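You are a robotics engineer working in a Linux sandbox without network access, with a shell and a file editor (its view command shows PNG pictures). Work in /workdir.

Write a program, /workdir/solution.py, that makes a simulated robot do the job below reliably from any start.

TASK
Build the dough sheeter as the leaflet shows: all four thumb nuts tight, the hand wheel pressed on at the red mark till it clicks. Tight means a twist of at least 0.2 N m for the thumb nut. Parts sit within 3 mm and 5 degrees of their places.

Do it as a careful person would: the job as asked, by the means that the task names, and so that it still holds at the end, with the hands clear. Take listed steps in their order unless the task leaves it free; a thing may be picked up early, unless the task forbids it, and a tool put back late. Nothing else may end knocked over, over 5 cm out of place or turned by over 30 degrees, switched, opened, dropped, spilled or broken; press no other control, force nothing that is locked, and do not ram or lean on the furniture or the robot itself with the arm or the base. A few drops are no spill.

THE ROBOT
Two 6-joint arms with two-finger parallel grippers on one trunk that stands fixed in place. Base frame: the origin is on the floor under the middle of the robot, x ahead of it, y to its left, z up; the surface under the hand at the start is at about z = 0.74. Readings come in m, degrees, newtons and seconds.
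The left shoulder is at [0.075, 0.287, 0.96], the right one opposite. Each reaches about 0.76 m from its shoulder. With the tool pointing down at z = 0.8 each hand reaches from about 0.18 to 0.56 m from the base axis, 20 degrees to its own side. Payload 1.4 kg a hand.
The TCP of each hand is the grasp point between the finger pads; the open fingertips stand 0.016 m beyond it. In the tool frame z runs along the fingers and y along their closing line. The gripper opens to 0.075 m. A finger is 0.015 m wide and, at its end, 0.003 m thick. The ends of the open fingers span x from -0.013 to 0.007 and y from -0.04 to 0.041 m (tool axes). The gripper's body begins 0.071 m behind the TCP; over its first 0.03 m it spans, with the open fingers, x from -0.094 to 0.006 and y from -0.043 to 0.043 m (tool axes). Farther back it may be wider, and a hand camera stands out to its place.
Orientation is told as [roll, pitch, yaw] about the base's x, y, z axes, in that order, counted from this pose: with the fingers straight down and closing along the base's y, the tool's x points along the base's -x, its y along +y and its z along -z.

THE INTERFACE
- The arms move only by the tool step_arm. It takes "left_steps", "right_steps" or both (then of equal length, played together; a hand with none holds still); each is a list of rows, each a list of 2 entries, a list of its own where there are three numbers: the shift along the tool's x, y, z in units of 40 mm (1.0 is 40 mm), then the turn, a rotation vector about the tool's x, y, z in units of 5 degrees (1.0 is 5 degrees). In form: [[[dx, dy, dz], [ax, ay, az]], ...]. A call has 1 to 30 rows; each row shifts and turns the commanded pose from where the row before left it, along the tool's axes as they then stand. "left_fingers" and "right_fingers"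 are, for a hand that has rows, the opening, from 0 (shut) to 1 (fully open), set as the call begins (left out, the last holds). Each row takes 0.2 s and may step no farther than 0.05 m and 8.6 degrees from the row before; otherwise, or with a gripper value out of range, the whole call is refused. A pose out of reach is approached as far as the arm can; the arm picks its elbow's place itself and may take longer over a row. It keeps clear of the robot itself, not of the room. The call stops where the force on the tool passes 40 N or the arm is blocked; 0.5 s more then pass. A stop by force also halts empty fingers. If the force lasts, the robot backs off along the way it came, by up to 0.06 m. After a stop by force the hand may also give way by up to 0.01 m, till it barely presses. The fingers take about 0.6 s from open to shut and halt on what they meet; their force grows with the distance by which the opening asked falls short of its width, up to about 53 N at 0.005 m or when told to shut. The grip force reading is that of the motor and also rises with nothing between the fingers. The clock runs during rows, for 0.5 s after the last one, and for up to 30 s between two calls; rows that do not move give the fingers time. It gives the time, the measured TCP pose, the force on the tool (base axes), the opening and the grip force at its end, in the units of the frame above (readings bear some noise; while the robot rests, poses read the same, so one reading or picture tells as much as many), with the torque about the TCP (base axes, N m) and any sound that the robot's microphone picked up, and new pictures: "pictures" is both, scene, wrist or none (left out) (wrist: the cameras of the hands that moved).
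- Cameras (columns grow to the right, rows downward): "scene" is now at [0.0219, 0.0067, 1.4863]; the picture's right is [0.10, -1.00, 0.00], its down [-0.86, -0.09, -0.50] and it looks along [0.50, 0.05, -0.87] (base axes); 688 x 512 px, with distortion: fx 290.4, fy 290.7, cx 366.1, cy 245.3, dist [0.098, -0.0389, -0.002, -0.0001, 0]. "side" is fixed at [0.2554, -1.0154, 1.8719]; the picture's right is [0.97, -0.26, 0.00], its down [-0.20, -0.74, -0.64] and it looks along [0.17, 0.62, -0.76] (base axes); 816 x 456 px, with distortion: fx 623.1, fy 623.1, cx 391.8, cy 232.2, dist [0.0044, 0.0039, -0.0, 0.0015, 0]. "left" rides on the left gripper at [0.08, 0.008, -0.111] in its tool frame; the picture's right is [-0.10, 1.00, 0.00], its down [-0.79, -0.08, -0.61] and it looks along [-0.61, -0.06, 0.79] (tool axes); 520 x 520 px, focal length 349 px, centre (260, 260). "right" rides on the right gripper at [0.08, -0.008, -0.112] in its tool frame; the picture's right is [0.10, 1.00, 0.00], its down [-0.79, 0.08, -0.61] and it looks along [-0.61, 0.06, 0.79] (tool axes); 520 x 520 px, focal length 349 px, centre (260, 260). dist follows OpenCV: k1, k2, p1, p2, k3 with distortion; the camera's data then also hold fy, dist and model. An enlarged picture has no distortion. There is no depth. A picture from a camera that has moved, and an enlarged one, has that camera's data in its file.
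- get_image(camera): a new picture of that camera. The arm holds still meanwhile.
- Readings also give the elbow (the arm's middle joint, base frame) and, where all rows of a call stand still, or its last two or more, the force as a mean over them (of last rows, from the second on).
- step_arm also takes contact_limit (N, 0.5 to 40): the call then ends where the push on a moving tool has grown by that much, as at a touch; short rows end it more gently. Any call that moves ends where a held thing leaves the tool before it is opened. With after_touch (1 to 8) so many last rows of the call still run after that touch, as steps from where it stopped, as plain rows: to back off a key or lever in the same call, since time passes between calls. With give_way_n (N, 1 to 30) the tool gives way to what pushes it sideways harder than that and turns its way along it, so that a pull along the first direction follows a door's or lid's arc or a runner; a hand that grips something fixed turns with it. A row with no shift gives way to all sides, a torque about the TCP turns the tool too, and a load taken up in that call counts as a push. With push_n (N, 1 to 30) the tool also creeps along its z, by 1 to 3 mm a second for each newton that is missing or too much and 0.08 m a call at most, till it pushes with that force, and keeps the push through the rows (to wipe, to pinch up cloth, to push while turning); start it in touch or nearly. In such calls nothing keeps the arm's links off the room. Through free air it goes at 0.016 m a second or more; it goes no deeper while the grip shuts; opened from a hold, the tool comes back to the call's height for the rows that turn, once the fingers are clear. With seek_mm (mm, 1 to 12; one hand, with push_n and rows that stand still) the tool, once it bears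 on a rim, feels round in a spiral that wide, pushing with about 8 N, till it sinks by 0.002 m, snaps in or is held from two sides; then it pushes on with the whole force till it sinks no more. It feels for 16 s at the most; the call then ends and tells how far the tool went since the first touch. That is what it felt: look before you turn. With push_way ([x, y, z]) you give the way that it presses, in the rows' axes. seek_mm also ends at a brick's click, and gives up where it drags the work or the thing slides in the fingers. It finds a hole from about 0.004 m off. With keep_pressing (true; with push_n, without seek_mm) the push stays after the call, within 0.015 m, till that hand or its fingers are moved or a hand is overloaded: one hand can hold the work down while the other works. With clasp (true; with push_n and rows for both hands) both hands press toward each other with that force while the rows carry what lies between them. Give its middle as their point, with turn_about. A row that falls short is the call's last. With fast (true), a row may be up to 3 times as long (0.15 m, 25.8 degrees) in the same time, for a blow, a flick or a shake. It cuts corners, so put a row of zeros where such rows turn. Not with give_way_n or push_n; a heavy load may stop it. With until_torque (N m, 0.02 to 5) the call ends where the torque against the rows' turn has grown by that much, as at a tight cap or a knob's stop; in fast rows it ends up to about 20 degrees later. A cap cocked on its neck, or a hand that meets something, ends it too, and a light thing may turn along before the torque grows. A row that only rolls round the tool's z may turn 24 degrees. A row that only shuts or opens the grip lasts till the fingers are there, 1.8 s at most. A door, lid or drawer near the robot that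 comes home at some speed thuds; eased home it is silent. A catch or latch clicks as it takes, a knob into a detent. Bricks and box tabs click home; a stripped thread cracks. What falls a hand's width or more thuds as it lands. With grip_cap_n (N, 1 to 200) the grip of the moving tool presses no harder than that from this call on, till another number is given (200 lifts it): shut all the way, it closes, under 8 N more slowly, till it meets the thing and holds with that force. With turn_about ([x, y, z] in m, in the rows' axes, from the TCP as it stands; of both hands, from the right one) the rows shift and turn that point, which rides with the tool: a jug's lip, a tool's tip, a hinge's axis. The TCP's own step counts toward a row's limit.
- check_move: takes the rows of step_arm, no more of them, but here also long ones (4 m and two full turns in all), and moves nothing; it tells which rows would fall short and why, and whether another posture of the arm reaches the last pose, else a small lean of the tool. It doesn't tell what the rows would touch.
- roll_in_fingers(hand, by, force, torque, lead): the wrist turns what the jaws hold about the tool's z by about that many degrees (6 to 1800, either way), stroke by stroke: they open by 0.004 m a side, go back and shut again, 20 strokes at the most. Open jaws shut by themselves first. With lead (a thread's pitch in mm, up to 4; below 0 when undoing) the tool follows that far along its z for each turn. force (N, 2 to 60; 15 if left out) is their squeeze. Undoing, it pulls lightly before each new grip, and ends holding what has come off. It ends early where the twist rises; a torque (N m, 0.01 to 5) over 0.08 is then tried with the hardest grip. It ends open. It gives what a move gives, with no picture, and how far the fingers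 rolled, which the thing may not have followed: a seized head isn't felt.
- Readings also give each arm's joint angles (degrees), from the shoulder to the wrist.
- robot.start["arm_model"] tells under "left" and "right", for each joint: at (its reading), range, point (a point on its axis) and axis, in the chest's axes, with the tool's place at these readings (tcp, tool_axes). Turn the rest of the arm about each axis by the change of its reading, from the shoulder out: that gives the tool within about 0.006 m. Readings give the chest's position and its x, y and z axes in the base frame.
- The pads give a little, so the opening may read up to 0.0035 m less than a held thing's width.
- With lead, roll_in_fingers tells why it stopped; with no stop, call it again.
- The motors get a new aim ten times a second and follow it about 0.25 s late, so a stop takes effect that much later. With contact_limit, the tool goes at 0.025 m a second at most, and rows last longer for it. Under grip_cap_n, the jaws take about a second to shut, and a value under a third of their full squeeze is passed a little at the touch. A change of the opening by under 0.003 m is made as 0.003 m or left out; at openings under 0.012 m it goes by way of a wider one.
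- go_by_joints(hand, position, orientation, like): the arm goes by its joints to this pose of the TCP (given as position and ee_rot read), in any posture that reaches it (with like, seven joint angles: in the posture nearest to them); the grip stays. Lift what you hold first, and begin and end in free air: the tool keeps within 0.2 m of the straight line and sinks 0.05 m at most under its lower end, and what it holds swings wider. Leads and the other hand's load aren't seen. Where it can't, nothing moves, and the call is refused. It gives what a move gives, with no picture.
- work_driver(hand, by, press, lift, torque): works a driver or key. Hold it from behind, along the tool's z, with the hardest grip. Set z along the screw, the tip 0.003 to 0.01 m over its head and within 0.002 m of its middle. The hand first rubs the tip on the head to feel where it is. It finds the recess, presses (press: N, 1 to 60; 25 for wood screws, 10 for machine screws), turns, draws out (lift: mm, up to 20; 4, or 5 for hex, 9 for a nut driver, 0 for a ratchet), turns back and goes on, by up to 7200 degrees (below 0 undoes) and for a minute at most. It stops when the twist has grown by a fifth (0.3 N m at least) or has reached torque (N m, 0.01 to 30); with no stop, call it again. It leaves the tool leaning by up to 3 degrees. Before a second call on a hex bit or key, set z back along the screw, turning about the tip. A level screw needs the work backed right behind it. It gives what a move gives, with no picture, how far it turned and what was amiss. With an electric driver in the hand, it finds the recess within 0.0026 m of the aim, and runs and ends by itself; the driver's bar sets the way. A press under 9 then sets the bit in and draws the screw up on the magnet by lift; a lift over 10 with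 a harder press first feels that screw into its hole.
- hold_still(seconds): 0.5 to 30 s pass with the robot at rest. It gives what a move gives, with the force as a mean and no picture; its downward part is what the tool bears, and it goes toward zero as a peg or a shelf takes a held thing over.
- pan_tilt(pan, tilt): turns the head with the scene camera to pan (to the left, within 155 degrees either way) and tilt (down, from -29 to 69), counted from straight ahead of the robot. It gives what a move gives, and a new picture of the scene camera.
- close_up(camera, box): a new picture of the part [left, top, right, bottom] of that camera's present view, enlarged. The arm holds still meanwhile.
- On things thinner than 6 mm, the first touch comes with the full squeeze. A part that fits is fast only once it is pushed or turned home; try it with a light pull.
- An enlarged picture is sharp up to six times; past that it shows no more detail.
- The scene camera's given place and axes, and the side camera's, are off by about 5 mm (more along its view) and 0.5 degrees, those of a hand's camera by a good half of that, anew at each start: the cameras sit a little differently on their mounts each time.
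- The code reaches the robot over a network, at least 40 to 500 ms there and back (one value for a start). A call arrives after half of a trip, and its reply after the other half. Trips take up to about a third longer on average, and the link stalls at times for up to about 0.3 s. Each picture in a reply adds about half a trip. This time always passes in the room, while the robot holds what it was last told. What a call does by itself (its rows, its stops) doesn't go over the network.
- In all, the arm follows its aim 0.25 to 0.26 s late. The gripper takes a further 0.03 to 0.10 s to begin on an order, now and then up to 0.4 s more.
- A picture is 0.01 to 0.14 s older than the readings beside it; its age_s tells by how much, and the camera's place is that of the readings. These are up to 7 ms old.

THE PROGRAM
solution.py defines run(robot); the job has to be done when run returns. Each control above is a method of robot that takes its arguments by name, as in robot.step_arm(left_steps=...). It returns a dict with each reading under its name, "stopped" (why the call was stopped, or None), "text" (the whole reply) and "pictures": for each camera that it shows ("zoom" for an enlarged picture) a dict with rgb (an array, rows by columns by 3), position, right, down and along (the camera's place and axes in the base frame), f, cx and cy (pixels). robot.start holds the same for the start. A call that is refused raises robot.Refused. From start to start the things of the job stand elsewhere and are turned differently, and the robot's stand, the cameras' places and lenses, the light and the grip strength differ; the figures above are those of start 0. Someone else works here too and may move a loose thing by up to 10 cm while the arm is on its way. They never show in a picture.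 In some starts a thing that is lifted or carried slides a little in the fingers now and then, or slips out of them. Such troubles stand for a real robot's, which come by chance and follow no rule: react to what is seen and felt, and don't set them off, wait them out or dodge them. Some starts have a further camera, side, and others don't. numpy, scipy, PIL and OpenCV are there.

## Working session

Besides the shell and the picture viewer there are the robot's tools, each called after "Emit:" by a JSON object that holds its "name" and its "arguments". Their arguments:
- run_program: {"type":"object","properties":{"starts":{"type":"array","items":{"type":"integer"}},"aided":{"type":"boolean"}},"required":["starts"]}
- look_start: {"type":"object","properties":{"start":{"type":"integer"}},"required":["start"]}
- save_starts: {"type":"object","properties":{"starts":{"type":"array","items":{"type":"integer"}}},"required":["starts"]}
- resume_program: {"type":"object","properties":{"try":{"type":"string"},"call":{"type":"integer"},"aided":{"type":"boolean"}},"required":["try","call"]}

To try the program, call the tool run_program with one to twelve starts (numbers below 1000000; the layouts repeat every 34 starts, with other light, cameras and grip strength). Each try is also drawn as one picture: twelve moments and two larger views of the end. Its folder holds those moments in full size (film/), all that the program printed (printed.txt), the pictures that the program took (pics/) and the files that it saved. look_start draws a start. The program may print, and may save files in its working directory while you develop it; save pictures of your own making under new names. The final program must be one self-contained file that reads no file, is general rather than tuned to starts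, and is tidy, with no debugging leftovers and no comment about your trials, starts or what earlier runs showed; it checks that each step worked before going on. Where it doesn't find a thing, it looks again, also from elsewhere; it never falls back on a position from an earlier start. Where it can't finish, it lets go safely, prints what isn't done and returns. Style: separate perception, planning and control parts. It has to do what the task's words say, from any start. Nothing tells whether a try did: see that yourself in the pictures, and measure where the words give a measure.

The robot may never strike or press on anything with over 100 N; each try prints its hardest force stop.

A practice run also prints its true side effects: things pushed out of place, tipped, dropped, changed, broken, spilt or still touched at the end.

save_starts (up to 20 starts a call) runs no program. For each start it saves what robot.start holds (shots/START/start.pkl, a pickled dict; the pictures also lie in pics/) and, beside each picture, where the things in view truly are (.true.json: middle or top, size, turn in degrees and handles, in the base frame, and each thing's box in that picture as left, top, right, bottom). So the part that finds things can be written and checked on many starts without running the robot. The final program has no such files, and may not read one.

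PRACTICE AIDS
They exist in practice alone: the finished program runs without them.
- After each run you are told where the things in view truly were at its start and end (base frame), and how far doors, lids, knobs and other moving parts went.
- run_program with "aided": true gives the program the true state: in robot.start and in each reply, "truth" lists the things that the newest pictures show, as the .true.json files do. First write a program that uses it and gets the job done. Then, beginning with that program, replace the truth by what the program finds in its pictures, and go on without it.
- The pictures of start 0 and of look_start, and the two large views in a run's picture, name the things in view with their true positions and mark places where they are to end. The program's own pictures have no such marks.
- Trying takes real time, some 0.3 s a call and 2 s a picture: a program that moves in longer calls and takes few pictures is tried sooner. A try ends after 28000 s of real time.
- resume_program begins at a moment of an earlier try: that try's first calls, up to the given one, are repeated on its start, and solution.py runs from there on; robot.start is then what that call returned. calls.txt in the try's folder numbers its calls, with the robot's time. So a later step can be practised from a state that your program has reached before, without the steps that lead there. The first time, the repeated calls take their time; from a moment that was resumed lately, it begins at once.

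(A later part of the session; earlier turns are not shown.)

Emit:
{"name": "run_program", "arguments": {"starts": [10,6,8,11,15,19], "aided": true}}

```text
start 10: the program ran to its end; ended at 1417 s after 839 calls; force stops 0; side effects: none; picture: runs/039_start10/film.png
truly, at the start (base frame, m): sheeter base middle [0.554, 0.162, 0.804], turned -90.0 degrees; bearing block middle [0.484, -0.255, 0.758], turned 178.0 degrees; bearing block middle [0.56, -0.008, 0.758], turned 82.0 degrees; bearing block middle [0.612, -0.286, 0.758], turned 46.0 degrees; bearing block middle [0.536, -0.245, 0.758], turned 7.0 degrees; gap spacer middle [0.423, -0.015, 0.744], turned -81.0 degrees; clamp bar middle [0.489, -0.09, 0.748], turned 93.0 degrees; dough board middle [0.692, 0.218, 0.749], turned -91.0 degrees; gap spacer middle [0.449, -0.158, 0.744], turned -43.0 degrees; clamp bar middle [0.396, -0.283, 0.748], turned 73.0 degrees; dough board middle [0.694, 0.011, 0.749], turned -90.0 degrees; plain roller middle [0.494, 0.441, 0.766], turned -92.0 degrees; drive roller middle [0.506, 0.363, 0.766], turned -92.0 degrees; roller guard middle [0.531, 0.591, 0.754], turned 144.0 degrees; thumb nut middle [0.405, 0.278, 0.747], turned -13.0 degrees; thumb nut middle [0.4, 0.224, 0.747], turned -106.0 degrees
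truly, at the end (base frame, m): sheeter base middle [0.554, 0.162, 0.804], turned -90.0 degrees; bearing block middle [0.555, 0.057, 0.77], turned 90.0 degrees; bearing block middle [0.555, 0.267, 0.77], turned 90.0 degrees; bearing block middle [0.554, 0.057, 0.814], turned 90.0 degrees; bearing block middle [0.554, 0.268, 0.814], turned 90.0 degrees; gap spacer middle [0.554, 0.268, 0.792], turned -90.0 degrees; clamp bar middle [0.555, 0.267, 0.84], turned 90.0 degrees; dough board middle [0.61, 0.163, 0.801], turned -90.0 degrees; gap spacer middle [0.554, 0.057, 0.792], turned -90.0 degrees; clamp bar middle [0.554, 0.057, 0.84], turned 90.0 degrees; dough board middle [0.498, 0.162, 0.801], turned -90.0 degrees; plain roller middle [0.555, 0.163, 0.78], turned 0.0 degrees; drive roller middle [0.554, 0.149, 0.824], turned 180.0 degrees; roller guard middle [0.553, 0.164, 0.862], turned 90.0 degrees; thumb nut middle [0.526, 0.057, 0.859], turned -43.0 degrees; thumb nut middle [0.582, 0.267, 0.859], turned 162.0 degrees
ALL DONE
calls 839 real 2127 s

start 6: the program ran to its end; ended at 1560 s after 868 calls; force stops 0; side effects: none; picture: runs/039_start6/film.png
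truly, at the start (base frame, m): sheeter base middle [0.404, 0.183, 0.804], turned -87.0 degrees; bearing block middle [0.294, -0.02, 0.758], turned 103.0 degrees; bearing block middle [0.248, -0.131, 0.758], turned -169.0 degrees; bearing block middle [0.284, -0.364, 0.758], turned 172.0 degrees; bearing block middle [0.296, -0.271, 0.758], turned -69.0 degrees; gap spacer middle [0.328, -0.139, 0.744], turned -96.0 degrees; clamp bar middle [0.43, -0.022, 0.748], turned -146.0 degrees; dough board middle [0.562, 0.238, 0.749], turned -92.0 degrees; gap spacer middle [0.299, -0.205, 0.744], turned 90.0 degrees; clamp bar middle [0.61, -0.198, 0.748], turned -7.0 degrees; dough board middle [0.547, 0.02, 0.749], turned -90.0 degrees; plain roller middle [0.401, 0.45, 0.766], turned -91.0 degrees; drive roller middle [0.414, 0.372, 0.766], turned -91.0 degrees; roller guard middle [0.524, 0.641, 0.754], turned 75.0 degrees; thumb nut middle [0.252, 0.31, 0.747], turned -142.0 degrees; thumb nut middle [0.249, 0.202, 0.747], turned 91.0 degrees
truly, at the end (base frame, m): sheeter base middle [0.404, 0.183, 0.804], turned -87.0 degrees; bearing block middle [0.399, 0.288, 0.77], turned 93.0 degrees; bearing block middle [0.4, 0.288, 0.814], turned -88.0 degrees; bearing block middle [0.409, 0.078, 0.77], turned -87.0 degrees; bearing block middle [0.408, 0.078, 0.814], turned -87.0 degrees; gap spacer middle [0.4, 0.288, 0.792], turned -87.0 degrees; clamp bar middle [0.399, 0.288, 0.84], turned -87.0 degrees; dough board middle [0.46, 0.186, 0.801], turned -87.0 degrees; gap spacer middle [0.408, 0.078, 0.792], turned 93.0 degrees; clamp bar middle [0.408, 0.078, 0.84], turned -87.0 degrees; dough board middle [0.348, 0.18, 0.801], turned -87.0 degrees; plain roller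 middle [0.405, 0.184, 0.78], turned 3.0 degrees; drive roller middle [0.404, 0.17, 0.824], turned -177.0 degrees; roller guard middle [0.403, 0.184, 0.862], turned -88.0 degrees; thumb nut middle [0.427, 0.289, 0.859], turned 111.0 degrees; thumb nut middle [0.437, 0.079, 0.859], turned -19.0 degrees
clamp bar away from the red mark: the part is not in its seat
clamp bar away from the red mark: the hand does not get to the part
clamp bar away from the red mark: the hand does not get to the part
clamp bar away from the red mark: the hand does not get to the part
clamp bar away from the red mark: the hand does not get to the part
clamp bar away from the red mark: the hand does not get to the part
ALL DONE
calls 868 real 2373 s

start 8: the program ran to its end; ended at 1450 s after 822 calls; force stops 0; side effects: none; picture: runs/039_start8/film.png
truly, at the start (base frame, m): sheeter base middle [0.438, 0.039, 0.804], turned -92.0 degrees; bearing block middle [0.322, -0.238, 0.758], turned -88.0 degrees; bearing block middle [0.555, -0.489, 0.758], turned -67.0 degrees; bearing block middle [0.436, -0.349, 0.758], turned 99.0 degrees; bearing block middle [0.314, -0.345, 0.758], turned 49.0 degrees; gap spacer middle [0.452, -0.16, 0.744], turned 126.0 degrees; clamp bar middle [0.554, -0.308, 0.748], turned -131.0 degrees; dough board middle [0.627, 0.072, 0.749], turned -94.0 degrees; gap spacer middle [0.446, -0.255, 0.744], turned 45.0 degrees; clamp bar middle [0.336, -0.524, 0.748], turned 61.0 degrees; dough board middle [0.644, -0.125, 0.749], turned -92.0 degrees; plain roller middle [0.462, 0.303, 0.766], turned -97.0 degrees; drive roller middle [0.467, 0.224, 0.766], turned -97.0 degrees; roller guard middle [0.448, 0.429, 0.754], turned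 -14.0 degrees; thumb nut middle [0.306, 0.114, 0.747], turned 130.0 degrees; thumb nut middle [0.295, 0.065, 0.747], turned -92.0 degrees
truly, at the end (base frame, m): sheeter base middle [0.438, 0.039, 0.804], turned -92.0 degrees; bearing block middle [0.434, -0.066, 0.814], turned -93.0 degrees; bearing block middle [0.443, 0.144, 0.77], turned -92.0 degrees; bearing block middle [0.442, 0.144, 0.814], turned 88.0 degrees; bearing block middle [0.435, -0.066, 0.77], turned 88.0 degrees; gap spacer middle [0.434, -0.066, 0.792], turned 88.0 degrees; clamp bar middle [0.442, 0.144, 0.84], turned -92.0 degrees; dough board middle [0.382, 0.04, 0.801], turned 88.0 degrees; gap spacer middle [0.443, 0.144, 0.792], turned 88.0 degrees; clamp bar middle [0.434, -0.066, 0.84], turned 88.0 degrees; dough board middle [0.494, 0.037, 0.801], turned -92.0 degrees; plain roller middle [0.439, 0.037, 0.78], turned 178.0 degrees; drive roller middle [0.438, 0.026, 0.824], turned 178.0 degrees; roller guard middle [0.437, 0.04, 0.862], turned -92.0 degrees; thumb nut middle [0.414, 0.145, 0.859], turned -133.0 degrees; thumb nut middle [0.47, 0.143, 0.859], turned 55.0 degrees
lower bearing block at the red mark: the part is not where it was
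far dough board: the part slipped out of the fingers
ALL DONE
calls 822 real 2134 s

start 11: the program ran to its end; ended at 1315 s after 716 calls; force stops 0; side effects: none; picture: runs/039_start11/film.png
truly, at the start (base frame, m): sheeter base middle [0.398, 0.169, 0.804], turned -94.0 degrees; bearing block middle [0.357, -0.041, 0.758], turned -142.0 degrees; bearing block middle [0.273, -0.241, 0.758], turned -122.0 degrees; bearing block middle [0.333, -0.136, 0.758], turned -79.0 degrees; bearing block middle [0.275, -0.335, 0.758], turned 142.0 degrees; gap spacer middle [0.382, -0.228, 0.744], turned 96.0 degrees; clamp bar middle [0.528, -0.347, 0.748], turned 144.0 degrees; dough board middle [0.55, 0.235, 0.749], turned -90.0 degrees; gap spacer middle [0.434, -0.112, 0.744], turned -92.0 degrees; clamp bar middle [0.396, -0.338, 0.748], turned -21.0 degrees; dough board middle [0.55, 0.025, 0.749], turned -90.0 degrees; plain roller middle [0.383, 0.447, 0.766], turned -85.0 degrees; drive roller middle [0.404, 0.371, 0.766], turned -85.0 degrees; roller guard middle [0.451, 0.597, 0.754], turned -150.0 degrees; thumb nut middle [0.229, 0.336, 0.747], turned 165.0 degrees; thumb nut middle [0.265, 0.2, 0.747], turned -74.0 degrees
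truly, at the end (base frame, m): sheeter base middle [0.398, 0.169, 0.804], turned -94.0 degrees; bearing block middle [0.406, 0.274, 0.77], turned -94.0 degrees; bearing block middle [0.39, 0.064, 0.814], turned 86.0 degrees; bearing block middle [0.389, 0.064, 0.77], turned -94.0 degrees; bearing block middle [0.405, 0.274, 0.814], turned 86.0 degrees; gap spacer middle [0.39, 0.064, 0.792], turned 86.0 degrees; clamp bar middle [0.39, 0.065, 0.84], turned 86.0 degrees; dough board middle [0.453, 0.164, 0.801], turned -94.0 degrees; gap spacer middle [0.405, 0.274, 0.792], turned -94.0 degrees; clamp bar middle [0.406, 0.274, 0.84], turned -95.0 degrees; dough board middle [0.342, 0.173, 0.801], turned -94.0 degrees; plain roller middle [0.398, 0.168, 0.78], turned 175.0 degrees; drive roller middle [0.396, 0.156, 0.824], turned 176.0 degrees; roller guard middle [0.398, 0.168, 0.862], turned 86.0 degrees; thumb nut middle [0.434, 0.272, 0.859], turned 158.0 degrees; thumb nut middle [0.418, 0.062, 0.859], turned -115.0 degrees
ALL DONE
calls 716 real 1850 s

start 15: the program ran to its end; ended at 1482 s after 838 calls; force stops 1, the hardest at 42 N; side effects: none; picture: runs/039_start15/film.png
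truly, at the start (base frame, m): sheeter base middle [0.45, 0.07, 0.804], turned -90.0 degrees; bearing block middle [0.392, -0.168, 0.758], turned -1.0 degrees; bearing block middle [0.334, -0.432, 0.758], turned 44.0 degrees; bearing block middle [0.32, -0.24, 0.758], turned 27.0 degrees; bearing block middle [0.344, -0.353, 0.758], turned -81.0 degrees; gap spacer middle [0.489, -0.252, 0.744], turned 54.0 degrees; clamp bar middle [0.511, -0.108, 0.748], turned 82.0 degrees; dough board middle [0.602, 0.123, 0.749], turned -81.0 degrees; gap spacer middle [0.432, -0.421, 0.744], turned -51.0 degrees; clamp bar middle [0.537, -0.409, 0.748], turned 162.0 degrees; dough board middle [0.61, -0.085, 0.749], turned -90.0 degrees; plain roller middle [0.458, 0.34, 0.766], turned -91.0 degrees; drive roller middle [0.471, 0.261, 0.766], turned -91.0 degrees; roller guard middle [0.451, 0.503, 0.754], turned -37.0 degrees; thumb nut middle [0.311, 0.191, 0.747], turned 173.0 degrees; thumb nut middle [0.317, 0.072, 0.747], turned -126.0 degrees
truly, at the end (base frame, m): sheeter base middle [0.45, 0.07, 0.804], turned -90.0 degrees; bearing block middle [0.45, 0.175, 0.77], turned 90.0 degrees; bearing block middle [0.45, -0.035, 0.77], turned 90.0 degrees; bearing block middle [0.449, 0.175, 0.814], turned 90.0 degrees; bearing block middle [0.45, -0.035, 0.814], turned -90.0 degrees; gap spacer middle [0.45, 0.175, 0.792], turned 90.0 degrees; clamp bar middle [0.45, 0.175, 0.84], turned 90.0 degrees; dough board middle [0.506, 0.071, 0.801], turned -90.0 degrees; gap spacer middle [0.45, -0.035, 0.792], turned -90.0 degrees; clamp bar middle [0.45, -0.035, 0.84], turned 90.0 degrees; dough board middle [0.394, 0.07, 0.801], turned 90.0 degrees; plain roller middle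 [0.449, 0.07, 0.78], turned -180.0 degrees; drive roller middle [0.449, 0.055, 0.824], turned -180.0 degrees; roller guard middle [0.449, 0.071, 0.862], turned -90.0 degrees; thumb nut middle [0.478, 0.175, 0.861], turned -27.0 degrees; thumb nut middle [0.317, 0.072, 0.747], turned -126.0 degrees
gap spacer away from the red mark: the part slipped out of the fingers
roller guard: the part is not in its seat
roller guard: the part is not in its seat
thumb nut 2: the part does not go in
thumb nut 2: no hand can turn the nut
thumb nut 2: no hand can turn the nut
thumb nut 2: no hand can turn the nut
thumb nut 2: no hand can turn the nut
thumb nut 2: no hand can turn the nut
thumb nut 2: no hand can turn the nut
thumb nut 2: no hand can turn the nut
thumb nut 2: no hand can turn the nut
FAILED 14 thumb nut 2
calls 838 real 2212 s

start 19: the program ran to its end; ended at 1344 s after 778 calls; force stops 0; side effects: none; picture: runs/039_start19/film.png
truly, at the start (base frame, m): sheeter base middle [0.397, 0.161, 0.804], turned -95.0 degrees; bearing block middle [0.278, -0.092, 0.758], turned -95.0 degrees; bearing block middle [0.376, -0.199, 0.758], turned 127.0 degrees; bearing block middle [0.443, -0.368, 0.758], turned -110.0 degrees; bearing block middle [0.279, -0.172, 0.758], turned -122.0 degrees; gap spacer middle [0.394, -0.026, 0.744], turned 60.0 degrees; clamp bar middle [0.294, -0.305, 0.748], turned -97.0 degrees; dough board middle [0.55, 0.235, 0.749], turned -90.0 degrees; gap spacer middle [0.48, -0.2, 0.744], turned 34.0 degrees; clamp bar middle [0.426, -0.101, 0.748], turned 87.0 degrees; dough board middle [0.55, 0.025, 0.749], turned -90.0 degrees; plain roller middle [0.426, 0.44, 0.766], turned -92.0 degrees; drive roller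 middle [0.438, 0.362, 0.766], turned -92.0 degrees; roller guard middle [0.478, 0.602, 0.754], turned -150.0 degrees; thumb nut middle [0.243, 0.26, 0.747], turned -69.0 degrees; thumb nut middle [0.239, 0.161, 0.747], turned -148.0 degrees
truly, at the end (base frame, m): sheeter base middle [0.397, 0.161, 0.804], turned -95.0 degrees; bearing block middle [0.407, 0.266, 0.77], turned -96.0 degrees; bearing block middle [0.387, 0.057, 0.814], turned 85.0 degrees; bearing block middle [0.387, 0.057, 0.77], turned -95.0 degrees; bearing block middle [0.406, 0.265, 0.814], turned -95.0 degrees; gap spacer middle [0.406, 0.266, 0.792], turned 85.0 degrees; clamp bar middle [0.386, 0.057, 0.84], turned -95.0 degrees; dough board middle [0.453, 0.156, 0.801], turned 85.0 degrees; gap spacer middle [0.386, 0.057, 0.792], turned 85.0 degrees; clamp bar middle [0.407, 0.266, 0.84], turned 85.0 degrees; dough board middle [0.341, 0.166, 0.801], turned -96.0 degrees; plain roller middle [0.398, 0.161, 0.78], turned 175.0 degrees; drive roller middle [0.396, 0.148, 0.824], turned 174.0 degrees; roller guard middle [0.396, 0.16, 0.862], turned 85.0 degrees; thumb nut middle [0.434, 0.263, 0.859], turned -75.0 degrees; thumb nut middle [0.379, 0.268, 0.859], turned -174.0 degrees
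lower bearing block at the red mark: the part is not where it was
ALL DONE
calls 778 real 1916 s
```

```bash
cd /workdir; n=$(grep -n "CHECKPOINT 12" runs/039_start15/log.txt | cut -d: -f1); tail -n +$n runs/039_start15/log.txt | grep -v -E "^     glide|^      [-0-9]" | cut -c1-200 | head -105
```

```text
CHECKPOINT 12 call 490
COMPLETE roller guard
  #491 920s(4) r n24 [68.9 -501.2 1000.3] [0.2 -0.9 -87.2] F [-1 -1 0] T [-0.02 0.06 0.00] w32.0 g0   
TAKE left guard[463 501 740] cost0.1 drop0 final1 grasp[2 -0 25][-0.17 0.00 -0.98]
  #492 925s(3) l n22 [447.4 502.1 835.6] [-0.4 -9.1 -37.2] F [-2 -1 1] T [0.00 0.00 -0.01] w31.0 g0 f=29.8  
  look147 l ok1 tool[-0.5 0.4 -1.0][0.0 0.1 0.1] focus0.96[0.9 -0.1 0.0][0.0 0.0 -0.0] EST-TRUE[12.5 -1.8 -0.4] ray[0.39 -0.32 -0.86] B0.94 low: 
  #494 928s(1) l n7 [449.2 503.8 779.2] [-0.3 -9.1 -37.8] F [-0 0 1] T [0.02 0.02 0.00] w31.0 g0   
  look148 l ok1 tool[0.2 0.1 -0.1][-0.0 -0.1 -0.0] focus0.92[0.8 0.1 0.0][0.0 0.0 -0.1] EST-TRUE[13.2 -1.6 -0.4] ray[0.49 -0.43 -0.76] B0.00 low: 
  #496 930s(1) l n4 [449.3 504.2 762.7] [-0.7 -8.8 -37.8] F [-2 -1 -0] T [-0.04 0.00 0.05] w31.0 g0   
  #497 931s(1) l n1 [449.7 504.7 763.2] [-0.7 -8.9 -37.8] F [1 0 0] T [0.06 0.02 0.04] w15.7 g51 f=0.0  
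  #498 934s(2) l n7 [448.5 503.9 810.7] [-1.0 -8.7 -37.7] F [1 -1 -3] T [0.01 0.01 0.00] w15.7 g51   
  look149 l ok1 tool[0.3 -3.5 1.6][-0.7 -0.1 0.1] grip0.92[-0.5 0.2 -0.3][0.6 0.3 -0.1] EST-TRUE[14.2 -5.2 3.1] ray[0.52 -0.47 -0.71] B0.89 low: 
LOWER_ONTO left roller guard cost0.1 drop0 final1 grasp[2 -0 25][-0.17 0.00 -0.98]
  #500 940s(6) l n26 [452.6 75.9 900.2] [0.2 -9.7 -90.6] F [-1 1 -4] T [-0.04 0.04 0.00] w15.7 g51   
     head [0.1 0.8 0.1][0.1 -0.1 0.3] free [0.3 0.9 0.2] along 0.1 share 0.87 hand B0.89 c-0.8
  look150 l ok2 tool[2.1 2.2 -0.8][0.5 -0.4 0.1] grip0.89[0.0 -0.0 -0.2][-0.2 -0.1 0.1] EST-TRUE[12.4 -2.5 -0.0] ray[-0.03 -0.70 -0.72] tilt1 B0.89 low: 
  #503 943s(2) l n1 [449.1 72.7 895.9] [-0.4 -10.2 -90.6] F [0 -0 -2] T [0.05 0.00 -0.01] w15.7 g51   
  #504 944s(1) l n1 [448.8 72.1 896.2] [-0.5 -10.1 -90.2] F [-1 2 -2] T [0.00 0.01 -0.04] w15.7 g51   
     head [0.4 1.3 0.4][0.1 -0.1 0.3] free [0.8 1.4 -0.0] along 0.5 share 0.88 hand B0.91 c-0.8
  look151 l ok2 tool[0.9 1.2 0.0][0.2 -0.2 0.2] grip0.89[0.1 -0.0 0.0][0.1 -0.0 -0.0] EST-TRUE[12.5 -2.1 -1.1] ray[-0.03 -0.70 -0.72] tilt1 B0.91 low: 
  #507 947s(2) l n1 [447.6 71.4 895.0] [-0.7 -10.4 -90.2] F [2 -1 -2] T [-0.01 -0.01 -0.01] w15.7 g51   
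     head [-0.0 0.3 0.0][0.1 -0.1 0.1] free [0.4 0.3 -0.5] along 0.7 share 0.89 hand B0.92 c-0.8
  look152 l ok2 tool[-0.1 0.2 -0.4][-0.1 0.1 -0.1] grip0.90[-0.0 0.0 -0.0][0.0 0.0 0.0] EST-TRUE[12.1 -2.7 -0.7] ray[-0.03 -0.70 -0.71] B0.92 low: 
  #510 950s(2) l n1 [447.5 71.1 897.0] [-0.8 -10.3 -90.6] F [-2 1 -2] T [0.04 -0.03 0.02] w15.7 g51   
     head [0.2 0.5 0.2][0.1 -0.1 0.2] free [0.5 0.5 -0.1] along 0.4 share 0.88 hand B0.91 c-0.8
  look153 l ok2 tool[0.1 0.3 0.2][-0.0 -0.0 0.0] grip0.89[-0.0 0.0 -0.0][-0.0 0.0 -0.0] EST-TRUE[12.1 -1.8 -0.5] ray[-0.04 -0.70 -0.71] B0.91 low: 
  #513 953s(4) l n5 [447.5 70.9 884.7] [-0.3 -10.8 -90.6] F [2 2 5] T [-0.41 0.11 0.00] w15.7 g52 contact_limit=15  
     head [0.3 0.3 0.2][-0.0 -0.1 0.3] free [0.5 0.4 0.0] along 0.3 share 0.88 hand B0.90 c-0.8
  look154 l ok2 tool[0.4 -0.0 0.7][-0.2 -0.1 0.2] grip0.88[-0.7 -0.2 0.4][0.3 -2.6 0.2] EST-TRUE[12.5 -2.0 -1.1] ray[-0.03 -0.71 -0.70] tilt4 B0.90 low: 
  #516 957s(10) l n6 [447.7 71.6 882.2] [0.0 -7.5 -90.4] F [-2 2 2] T [-0.16 0.04 0.00] w15.7 g51 contact_limit=15 stopped in row 6 (left hand): the force on the tool changed by as much as was asked; 
     head [0.0 0.0 0.0][0.0 0.0 0.0] free [1.3 -1.3 -1.2] along 1.6 share 0.83 hand B0.91 c-0.8
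  look155 l ok1 tool[-0.2 -0.3 -0.3][-0.0 0.1 -0.2] grip0.87[-1.1 -0.0 -0.2][0.3 -5.0 -0.1] EST-TRUE[12.6 -2.1 -1.0] ray[-0.03 -0.67 -0.74] tilt5 B0.91 low: 
  #519 961s(10) l n7 [447.7 71.6 882.6] [-0.3 -3.0 -90.5] F [-0 2 2] T [-0.13 0.08 0.00] w15.7 g51 contact_limit=15 stopped in row 7 (left hand): the force on the tool changed by as much as was asked;
     head [0.3 0.1 0.2][-0.6 0.1 2.2] free [0.8 -0.4 -0.3] along 0.6 share 0.81 hand B0.91 c-0.8
  look156 l ok2 tool[0.1 -0.5 0.1][-0.5 -0.0 2.0] grip0.77[-0.7 -0.1 0.2][-0.3 -2.2 0.9] EST-TRUE[12.6 -2.4 -0.9] ray[-0.01 -0.61 -0.79] tilt5 B0.91 low: 
  #522 965s(9) l n6 [447.1 71.0 881.0] [-0.4 0.1 -90.9] F [-1 2 15] T [-0.49 0.26 0.16] w15.7 g51 contact_limit=15  
     head [1.1 -2.6 0.5][-0.3 -0.3 -0.2] free [0.2 -2.7 1.8] along -1.5 share 0.55 hand B0.54 c-0.8
  look157 l ok2 tool[0.8 -0.7 -0.6][-0.3 0.0 -0.7] grip0.57[-0.6 -0.1 -0.0][-0.5 -2.2 0.1] EST-TRUE[12.4 -3.2 -2.4] ray[-0.03 -0.58 -0.82] tilt5 B0.89 low: boa0.23
  #525 968s(8) l n1 [447.9 72.0 883.5] [-0.1 0.1 -90.7] F [0 -0 -0] T [0.01 -0.03 0.03] w24.6 g0 f=24.2  
  #526 970s(2) l n5 [448.8 68.7 906.0] [-0.4 0.2 -91.7] F [-2 2 0] T [0.00 0.00 -0.01] w24.6 g0   
  #527 972s(1) l n4 [447.9 71.5 917.0] [-0.3 0.0 -90.8] F [0 1 -1] T [0.00 -0.07 -0.01] w24.6 g0   
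  look158 l ok1 tool[-1.2 -2.1 -0.8][0.4 0.1 -1.6] EST-TRUE[12.2 -3.0 -11.4] ray[-0.03 -0.44 -0.90] tilt5 last0.40 B0.70 low: gua0.40
CHECK_SEATED guard[460 68 848]
  #529 979s(6) l n30 [74.0 501.6 1001.7] [0.1 -0.5 84.7] F [-0 0 1] T [-0.01 0.01 -0.01] w24.6 g0   
  #530 980s(1) l n1 [69.6 499.3 1001.0] [0.1 -0.9 86.7] F [1 1 1] T [-0.02 0.04 -0.02] w24.6 g0   
SETBACK in check_seated the part is not in its seat
SETBACK in lower_onto the part is not in its seat
WITHDRAW
SURVEY roller guard
HUNT guard[460 68 848]  roller guard
  HUNT5 guard views1 2s found0
     *235 [0.87] [459 68 871] up [-0.09 -0.00 1.00]  EST-TRUE[11.3 -2.5 -2.0] tilt5
  #540 996s(6) l n29 [445.5 99.1 943.3] [-0.7 -19.7 -79.1] F [-0 0 -0] T [0.04 0.00 0.00] w75.0 g0 f=75.0  
  look159 l ok0 tool[0.0 0.0 0.0][0.0 0.0 0.0] EST-TRUE[12.2 -3.0 -11.4] ray[0.09 -0.67 -0.74] tilt5 last-1.00 B0.22 low: bas0.07 dri0.04 pla0.00 boa0.38 boa0.44 blo0.00 cla0.00
  HUNT5 guard views2 12s found1
     *353 [0.85 0.80] [458 69 872] up [0.09 -0.00 1.00]  EST-TRUE[10.1 -2.4 -0.5] tilt5
WORLD missing {} [('lea', 'l', '[708 132 745]'), ('bas', 'l', '[460 68 740]'), ('gua', 'l', '[458 67 859]'), ('whe', 'l', '[727 -219 740]'), ('nut', 'l', '[302 -131 740]'), ('nut', 'l', '[306 -17 740]
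EASE guard[458 67 859] roller guard 
TAKE left guard[458 67 859] cost0.0 drop11 final1 grasp[-2 0 25][0.17 0.00 -0.98]
  #542 1012s(8) l n4 [446.3 77.0 952.3] [-0.9 -15.6 -90.1] F [-2 1 -0] T [0.00 0.00 0.00] w30.1 g0 f=29.8  
  look160 l ok1 tool[0.7 0.9 0.1][0.2 -0.1 0.1] focus0.92[0.4 -0.2 -0.6][0.4 0.3 -0.0] EST-TRUE[10.6 -2.7 -1.1] ray[-0.03 -0.57 -0.82] tilt5 B0.31 low: 
  #544 1015s(2) l n7 [447.7 73.5 899.3] [-1.2 -14.9 -90.5] F [0 0 0] T [0.04 0.02 0.03] w30.1 g0   
  look161 l ok1 tool[0.3 0.1 0.1][0.0 -0.0 0.0] focus0.89[-0.1 -0.2 -0.4][-0.1 0.2 -0.0] EST-TRUE[10.6 -2.9 -1.4] ray[-0.05 -0.70 -0.71] tilt5 B0.28 low: 
  #546 1017s(1) l n5 [446.1 74.0 881.9] [-1.7 -14.9 -90.3] F [1 -1 0] T [-0.01 0.00 0.03] w30.1 g0   
  #547 1018s(1) l n1 [446.1 73.9 881.3] [-1.7 -15.2 -90.3] F [2 -1 1] T [0.02 0.00 0.02] w30.1 g0   
  #548 1019s(1) l n1 [447.3 72.5 882.2] [-1.3 -15.1 -90.5] F [-0 0 -0] T [0.03 -0.01 0.05] w30.1 g0   
  #549 1021s(3) l n1 [447.5 72.0 882.3] [-1.2 -15.2 -90.6] F [2 -0 1] T [-0.11 -0.03 -0.03] w15.7 g50 f=0.0  
  #550 1023s(7) l n7 [447.1 70.3 886.5] [-0.7 -10.3 -90.7] F [0 3 0] T [-0.31 0.06 -0.04] w15.7 g51 contact_limit=15  
     head [0.3 1.3 0.3][0.0 -0.0 0.5] free [0.8 1.5 -0.2] along 0.7 share 0.87 hand B0.92 c-0.8
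  look162 l ok2 tool[0.8 1.6 0.4][0.1 -0.1 0.6] grip0.88[-1.5 -0.1 0.3][0.4 -2.3 0.3] EST-TRUE[11.9 -2.2 -1.2] ray[-0.04 -0.70 -0.72] tilt3 B0.92 low: 
  #553 1026s(6) l n5 [446.3 70.3 885.1] [0.1 -7.5 -90.7] F [-2 4 4] T [-0.45 0.08 -0.09] w15.8 g51 contact_limit=15  
     head [0.4 0.7 0.4][-0.1 -0.0 0.6] free [0.7 0.8 0.2] along 0.3 share 0.87 hand B0.92 c-0.8
  look163 l ok2 tool[0.6 0.5 0.5][-0.2 -0.1 0.3] grip0.87[-1.1 -0.1 0.4][-0.0 -3.3 0.2] EST-TRUE[12.8 -1.8 -0.6] ray[-0.02 -0.66 -0.75] tilt4 B0.92 low: 
   MOVED roller guard [448 70 877] -> [448 71 873] yaw -91.0 -91.0 tilt 5
  #556 1029s(5) l n1 [446.0 70.5 885.2] [0.1 -7.4 -90.8] F [1 -0 -1] T [-0.01 -0.01 0.02] w24.6 g0 f=24.3  
  #557 1032s(1) l n7 [446.0 68.7 931.5] [-0.1 -7.5 -90.3] F [1 -1 -0] T [0.02 -0.04 0.01] w24.6 g0   
  look164 l ok1 tool[-0.9 -1.9 -1.4][0.1 0.1 -0.8] EST-TRUE[12.2 -3.0 -11.4] ray[-0.01 -0.49 -0.87] tilt5 last0.33 B0.70 low: gua0.33
CHECK_SEATED guard[460 68 848]
  #559 1039s(4) l n30 [72.8 500.8 1002.0] [0.2 -0.7 84.9] F [-1 -1 -1] T [0.00 0.00 -0.04] w24.6 g0   
  #560 1040s(1) l n1 [68.0 498.7 1001.6] [0.3 -0.7 87.1] F [-0 0 0] T [-0.02 -0.01 -0.02] w24.6 g0   
SETBACK in check_seated the part is not in its seat
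SETBACK in ease the part is not in its seat
WITHDRAW
SURVEY roller guard
HUNT guard[460 68 848]  roller guard
  HUNT7 guard views1 1s found0
     *222 [0.84] [459 69 871] up [0.09 0.00 1.00]  EST-TRUE[11.2 -2.0 -2.2] tilt5
  #570 1054s(5) l n29 [443.7 97.8 940.2] [-1.1 -19.6 -79.1] F [1 0 -1] T [0.03 -0.01 0.03] w75.0 g0 f=75.0  
  look165 l ok0 tool[0.0 0.0 0.0][0.0 0.0 0.0] EST-TRUE[12.2 -3.0 -11.4] ray[0.09 -0.67 -0.74] tilt5 last-1.00 B0.23 low: bas0.09 dri0.01 pla0.00 boa0.36 boa0.44 blo0.00 cla0.00
  HUNT7 guard views2 13s found1
     *345 [0.81 0.83] [458 69 872] up [0.09 0.00 1.00]  EST-TRUE[10.2 -1.9 -1.0] tilt5
WORLD missing {} [('lea', 'l', '[708 132 745]'), ('bas', 'l', '[460 68 740]'), ('gua', 'l', '[458 68 858]'), ('whe', 'l', '[727 -219 740]'), ('nut', 'l', '[302 -131 740]'), ('nut', 'l', '[306 -17 740]
EASE guard[458 68 858] roller guard 
TAKE left guard[458 68 858] cost0.7 drop10 final1 grasp[-2 0 24][0.00 0.00 -1.00]
  #572 1072s(8) l n5 [447.5 75.7 932.5] [-0.9 -5.9 -90.8] F [-1 1 -1] T [-0.04 -0.02 0.00] w30.2 g0 f=29.8  
  look166 l ok1 tool[0.2 -0.2 -0.1][-0.0 -0.1 0.0] focus0.92[0.1 -0.2 -0.1][0.1 0.4 -0.1] EST-TRUE[10.4 -2.2 -1.1] ray[-0.04 -0.51 -0.86] tilt5 B0.38 low: 
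  #574 1074s(2) l n5 [446.4 76.3 897.9] [-1.3 -4.8 -90.8] F [0 -1 0] T [0.01 0.03 -0.03] w30.2 g0   
  look167 l ok1 tool[0.2 0.1 0.0][0.0 -0.0 -0.0] focus0.87[-0.1 -0.5 -0.2][0.2 0.0 -0.1] EST-TRUE[10.3 -2.7 -1.3] ray[-0.05 -0.59 -0.80] tilt5 B0.34 low: 
  #576 1076s(2) l n5 [446.6 74.6 881.9] [-1.4 -4.7 -91.2] F [-2 2 -1] T [0.00 0.01 -0.02] w30.2 g0   
  #577 1078s(3) l n1 [447.3 74.1 882.3] [-1.3 -4.8 -91.2] F [-1 0 1] T [-0.15 -0.08 0.00] w15.7 g51 f=0.0  
  #578 1080s(7) l n7 [446.9 72.4 884.7] [-1.0 -0.2 -91.0] F [-1 2 2] T [-0.41 -0.07 -0.06] w15.7 g50 contact_limit=15  
     head [0.4 1.7 0.4][-0.0 -0.0 0.9] free [1.1 1.6 -0.4] along 1.0 share 0.86 hand B0.91 c-0.8
  look168 l ok2 tool[1.0 2.0 0.7][-0.0 -0.1 0.9] grip0.86[-1.5 -0.0 0.5][0.2 -2.9 0.6] EST-TRUE[12.8 -2.6 -0.1] ray[-0.04 -0.58 -0.82] tilt4 B0.91 low: 
  #581 1084s(11) l n6 [446.3 72.4 883.9] [-0.2 3.2 -90.9] F [0 3 4] T [-0.41 0.12 -0.05] w15.7 g51 contact_limit=15  
     head [0.5 0.5 0.4][-0.4 -0.2 1.7] free [1.1 0.3 -0.5] along 1.0 share 0.85 hand B0.92 c-0.8
```

```bash
cd /workdir; ls; wc -l src/*.py; cat src/j_steps.py
```

```text
dev
pics
runs
shots
solution.py
src
start0
   278 src/a_geom.py
   139 src/b_parts.py
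   138 src/c_robot.py
   225 src/d_vision.py
   193 src/e_survey.py
   162 src/ee_hunt.py
   371 src/f_track.py
   572 src/g_plan.py
   128 src/h_control.py
   292 src/i_job.py
   318 src/j_steps.py
  2816 total


# ======================================================================================
# The job
# ======================================================================================

SEATED_TORQUE, LEAST_TORQUE, TIGHT_TORQUE, TIGHTENING_STEP = 0.13, 0.25, 0.4, 5 * DEG
SHAFT_END = 19 * MM
MOST_MOVES, MOST_SETBACKS, MOST_PULLS, EASY_PULL = 30, 8, 12, 4
PECK, PECK_GAP = 10 * MM, 3.5 * MM
PECK_SPOTS = [[(0, 0)] + [(1.8 * MM, a) for a in (0, 180, 60, 240, 120, 300)],
              [(3.3 * MM, a) for a in (0, 180, 30, 210, 150, 330, 60, 240, 120, 300, 90, 270)],
              [(1.6 * MM, a) for a in (30, 210, 150, 330, 90, 270)]]


class Job(Workshop):
    """The steps of the leaflet, and what is done when one of them goes wrong."""

    def peck_around(self, arm, way, spots):
        """From where the held part has met something, tries the tool at spots across way; tells if it went in."""
        met = arm.pose
        arm.settle(shifted(met, -PECK_GAP * way), 0.8 * MM, 2)
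        beyond = PECK - (met - arm.pose)[:3, 3] @ way
        for k, spot in enumerate(spots):
            aside = spot - arm.pose[:3, 3]
            arm.nudge([-PECK / 2 * way * (k > 0)] * 2 + [aside - (aside @ way) * way] + [PECK / 3 * way] * 3)
            if (arm.pose - met)[:3, 3] @ way > max(0.45 * beyond, 2.3 * MM):
                return True
        arm.nudge([-PECK / 2 * way] * 2)
        return False

    def work_in(self, arm, goal, way, meets, stop):
        """Brings the held part along way till it is short of goal by stop; its counterpart begins short of goal by meets.

        Gives the goal, put right across way by where the part has gone in.
        """
        def miss():
            return (arm.pose @ arm.grip - goal)[:3, 3]

        for spots in PECK_SPOTS:
            self.align(arm, shifted(goal, -(meets + 4 * MM) * way))
            arm.glide(shifted(goal, -stop * way) @ inverse(arm.grip), 0.15, contact_limit=15)
            view = self.look(arm, touching=True)
            short, enough, slope = -miss() @ way, (meets + stop) / 2, (arm.pose @ arm.grip - goal)[2, 0]
            if arm.part.kind in ROLLERS and abs(slope) > 1.7 * DEG:  # the higher end has met a block
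                goal, enough = goal @ frame((-1.5 * MM * np.sign(slope), 0, 0)), 0
            elif short > enough:
                ray = unit((arm.pose @ arm.grip - view.pose)[:3, 3])
                deeper = np.clip(short - meets + 0.5 * MM, -2 * MM, 2 * MM) / max(ray @ way, 0.6)
                middle, across = arm.pose[:3, 3] - miss() - deeper * ray, unit(ray - (ray @ way) * way)
                if not self.peck_around(arm, way, [middle + radius * rot_of(angle * DEG * way) @ across for radius, angle in spots]):
                    continue
                self.look(arm, touching=True)
                enough = max(enough, min(short, meets + MM) - 3 * MM)
            if -miss() @ way <= enough:
                return shifted(goal, miss() - (miss() @ way) * way)
            arm.glide(shifted(arm.pose, -PECK * way))
        raise Setback('the part does not go in')

    def lower_onto(self, arm, seat, leg):
        """Lowers the held part onto its studs or pins, or into its notches."""
        top = {'board': PIN_TOP, 'plain': 68, 'drive': 112}.get(seat.kind, STUD_TOP)
        meets = self.world.base.at[2] + top * MM - leg.goal[2, 3] + STUD_X * MM * abs(leg.goal[2, 1]) * (seat.kind == 'guard')
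        self.travel(arm, arm.model.joints_for(shifted(leg.goal, seat.entry) @ inverse(arm.grip))[0])
        if seat.entry[2] > meets + 0.02:
            self.look(arm)
            arm.glide(shifted(leg.goal, (meets + 8 * MM) * UP) @ inverse(arm.grip))
        first, *deeper = [h for h in (meets - 11 * MM, meets - 45 * MM) if h > leg.drop + 4 * MM] + [leg.drop]
        self.slide_down(arm, seat, self.work_in(arm, leg.goal, -UP, meets, first), deeper)

    def slide_down(self, arm, seat, goal, heights):
        """Takes a part that is on its way in down to these heights above goal, lets it go and sees that it is seated."""
        part = arm.part
        for height in heights:
            for _ in range(3):
                stopped = arm.glide(shifted(goal, height * UP) @ inverse(arm.grip), 0.15, contact_limit=15)
                self.look(arm, touching=True)
                if not stopped and (arm.pose @ arm.grip - goal)[2, 3] < height + 5 * MM:
                    break
        self.let_go(arm, min(self.world.base.pose @ seat.poses, key=lambda pose: gap_between(pose, goal)[1]), 'mounted')
        self.lift(arm)
        if self.look(arm, part if part.kind in ROLLERS else None).shares.get(part, 0) < FOUND_SHARE:
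            self.check_seated(part)
        if seated_pose(self.world.base, seat, part) is None:
            part.state = 'lost'
            raise Setback('the part is off its seat')

    def ease(self, part, seat, goal):
        """Grips a part that has jammed on its studs and sets it level; one that no hand gets at is left to the nuts."""
        leg = self.planner(part).easing_leg(goal)
        if leg is None:
            part.pose, part.state = goal, 'mounted'
            return
        part.failures.append(leg)
        arm = self.use(leg.hand)
        if self.take(arm, part, leg):
            self.slide_down(arm, seat, shifted(goal, (part.pose - goal)[:3, 3] * (1, 1, 0)), [leg.drop + MM, leg.drop - MM])

    def check_seated(self, part):
        """Has the head take a look at a part that was let go over its seat."""
        for arm in self.arms.values():
            self.park(arm)
        view = self.head_view(part.at, 0.21)
        if place_camera(view, self.world.standing(), (), HeadEye.DOUBT, part) and view.shares.get(part, 1) < FOUND_SHARE:
            part.state = 'lost'
            raise Setback('the part is not in its seat')

    def tighten(self, arm, nut, angle):
        """With the hardest grip, turns a nut on by small steps, by that angle at most; gives the twist that it took."""
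        arm.set_opening(0)
        if arm.opening < NUT_PINCH - 3 * MM:
            raise Setback('the fingers miss the nut')
        torques = [0.0]
        while len(torques) * TIGHTENING_STEP < angle and np.mean(torques[-2:]) < TIGHT_TORQUE:
            if len(torques) > 3 and max(torques) < SEATED_TORQUE:
                break
            arm.turn_about(nut.at, -TIGHTENING_STEP)
            torques.append(arm.reads('torque')[2])
        arm.set_opening(NUT_OPENING)
        return np.convolve(torques, (0.5, 0.5)).max()

    def screw_down(self, nut, seat):
        """Runs a nut that sits on its stud down with a light grip, stroke by stroke, and tightens it."""
        top = (self.world.base.pose @ seat.poses[0])[:3, 3]
        stroke = plan_stroke(self.planner(nut), top, self.busy)
        if stroke is None:
            raise Setback('no hand can turn the nut')
        arm = self.use(stroke.hand)

        def arc(first, last, shift=np.zeros(3), step=20 * DEG):
            angles = span(first, last, step)
            return np.array([frame(nut.at + shift * k / (len(angles) - 1), rot_z(-a)) @ stroke.start for k, a in enumerate(angles)])

        def start():
            return frame(nut.at) @ stroke.start

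        def come_down():
            self.look(arm)
            arm.glide(start(), 0.2)
            self.look(arm)
            arm.settle(start(), 0.7 * MM, 2)

        self.hover(arm, arc(0, stroke.angle)[-1], (0.025, 0.015), NUT_OPENING)
        self.look(arm)
        self.hover(arm, start(), (0.025, 0.015))
        come_down()
        descent, run, twists = THREAD_PITCH * stroke.angle / (2 * np.pi), top[2] - nut.at[2], []
        seated = run > 0.85 * THREAD_LENGTH
        while run < 1.6 * THREAD_LENGTH:
            if seated and run > 0.7 * THREAD_LENGTH:
                arm.settle(start(), 0.7 * MM, 2)
                twists.append(self.tighten(arm, nut, min(stroke.angle, 50 * DEG)))
                if twists[-1] > 0.85 * TIGHT_TORQUE or sum(twist > LEAST_TORQUE for twist in twists) > 1:
                    nut.pose = frame(top - THREAD_LENGTH * UP, nut.pose[:3, :3])
                    self.lift(arm)
                    return self.look(arm)
                arm.settle(start(), 0.7 * MM, 3)
                if twists[-1] > LEAST_TORQUE:
                    continue
            drift, sink = (arm.pose - start())[:3, 3], np.clip(THREAD_LENGTH - run, 0, descent) * UP
            stopped = arm.twirl(arc(0, stroke.angle, -sink), NUT_PINCH)
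            if stopped or arm.reads('grasp_force') < 5:
                raise Setback(stopped or 'the fingers miss the nut')
            nut.pose, run = shifted(nut.pose, -sink), run + descent
            seated = arm.reads('torque')[2] > SEATED_TORQUE or run > 1.1 * THREAD_LENGTH
            arm.twirl(arc(stroke.angle, 0, -0.4 * drift, stroke.step), NUT_OPENING)
            if gap_between(arm.pose, start())[0] > 5.5 * MM:
                arm.glide(shifted(start(), 0.02 * UP))
                come_down()
        raise Setback('the nut does not get tight')

    def press_on(self, arm, seat, leg):
        """Slides the held wheel onto the shaft and presses till it clicks."""
        entry = self.world.base.pose[:3, :3] @ seat.entry
        way = -unit(entry)
        self.travel(arm, arm.model.joints_for(shifted(leg.goal, entry) @ inverse(arm.grip))[0])
        goal = self.work_in(arm, leg.goal, way, SHAFT_END, 7 * MM)
        self.link.heard = ''
        for _ in range(3):
            arm.glide(goal @ inverse(arm.grip), 0.1)
            pushes = 0
            while pushes < 20 and not self.link.heard:
                pushes += 1
                if arm.nudge([2 * MM * way, 0 * way]):
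                    pushes = 0
                    break
            if pushes:
                arm.nudge([-2 * MM * way] * pushes)
            if self.link.heard:
                break
        else:
            raise Setback('the wheel does not click')
        self.look(arm, touching=True)
        arm.settle(goal @ inverse(arm.grip), 0.7 * MM, 2)
        self.let_go(arm, leg.goal, 'mounted', FINGER_GAP)
        arm.glide(shifted(arm.pose, -0.035 * way))
        self.look(arm)

    def carry_out(self, part, leg, seat):
        """Takes a part and brings it where the leg ends."""
        arm = self.use(leg.hand)
        try:
            if not self.take(arm, part, leg):
                return
            self.pick_up(arm)
            if not leg.final:
                self.put_down(arm, leg.goal)
            elif seat.kind == 'wheel':
                self.press_on(arm, seat, arm.leg)
            else:
                self.lower_onto(arm, seat, arm.leg)
        except Setback:
            if part.state != 'lost':
                part.failures.append(leg)
            raise

    def free(self, part, seat):
        """Draws a part to where a hand can take it, or first moves away a loose part that is in its way."""
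        planner = self.planner(part)
        pull, at_hand = plan_pull(planner), any(np.isfinite(planner.picks(hand, part.pose)[0]).any() for hand in SIDE)
        if at_hand or pull is None or pull.cost > EASY_PULL:
            move = plan_clearing(self.world, self.models, part, seat, -np.inf if at_hand else pull.cost if pull else np.inf)
            if move:
                return self.carry_out(*move, None)
        if pull is None or part.pulls >= MOST_PULLS:
            raise Setback('no hand gets at the part')
        part.pulls += 1
        self.drag(part, pull)

    def advance(self, seat):
        """Brings a part one leg nearer to its seat; one that has fallen goes first."""
        parts = self.world.of_kind(seat.kind, 'loose')
        parts = [part for part in parts if part.askew] or parts
        if not parts:
            raise Setback('the part is not to be seen')
        for part in parts:
            goal = pose_below(self.world.base, seat, part)
            if goal is not None:
                return self.ease(part, seat, goal)
        legs = [(part, leg) for part in parts for leg in [self.planner(part).next_leg(seat)] if leg]
        if legs:
            self.carry_out(*min(legs, key=lambda pair: pair[1].cost), seat)
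        elif any(np.isfinite(self.planner(parts[0]).mounts(hand, seat)[0]).any() for hand in SIDE):
            self.free(min(parts, key=lambda part: min(np.linalg.norm(part.at - arm_root(hand)) for hand in SIDE)), seat)
        else:
            raise Setback('no hand gets at the seat')

    def withdraw(self):
        """Puts back what a hand still holds and takes the hands clear."""
        for arm in self.arms.values():
            if arm.part:
                self.lay_aside(arm)
            elif not self.is_parked(arm):
                if arm.opening > 3 * MM and arm.reads('grasp_force') > 10:
                    arm.set_opening(arm.opening + FINGER_GAP)
                self.lift(arm)
            self.park(arm)

    def complete(self, seat):
        """Does one step of the leaflet, with fresh looks and new tries where it goes wrong; tells if it is done."""
        before, setbacks, upset = self.world.assembly(), 0, False
        for _ in range(MOST_MOVES):
            try:
                if upset:
                    self.withdraw()
                    self.survey(seat if len(self.world.assembly()) == len(before) else None)
                    upset = False
                placed = [part for part in self.world.assembly() if part not in before]
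                if not placed:
                    self.advance(seat)
                    continue
                if seat.kind == 'nut':
                    self.screw_down(placed[0], seat)
                return True
            except TROUBLES as setback:
                print(f'{seat.name}: {setback}')
                setbacks, upset = setbacks + 1, True
                if setbacks > MOST_SETBACKS:
                    break
        return False

    def prepare(self):
        """Finds the base and all parts; what the head does not find is looked for with the hands."""
        self.clear_view()
        self.survey()
        if self.world.unseen():
            self.survey()
        if not self.world.of_kind('base'):
            raise Setback('the base is not to be seen')
        for kind, count in self.world.unseen().items():
            for _ in range(count):
                self.world.add(kind, self.world.base.pose).state = 'lost'
        if self.world.lost():
            self.survey()

    def finish(self):
        """Leaves the hands empty and clear."""
        for _ in range(3):
            try:
                return self.withdraw()
            except TROUBLES as setback:
                print(f'taking the hands clear: {setback}')


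def run(robot):
    job, steps = Job(robot), leaflet_steps()
    undone = list(steps)
    try:
        job.prepare()
        for seat in steps:
            if job.complete(seat):
                undone = [other for other in undone if other is not seat]
            elif seat.kind != 'nut':
                break
    except TROUBLES as setback:
        print(setback)
    job.finish()
    print('Not done: ' + ', '.join(seat.name for seat in undone) if undone else 'The sheeter is built.')
```

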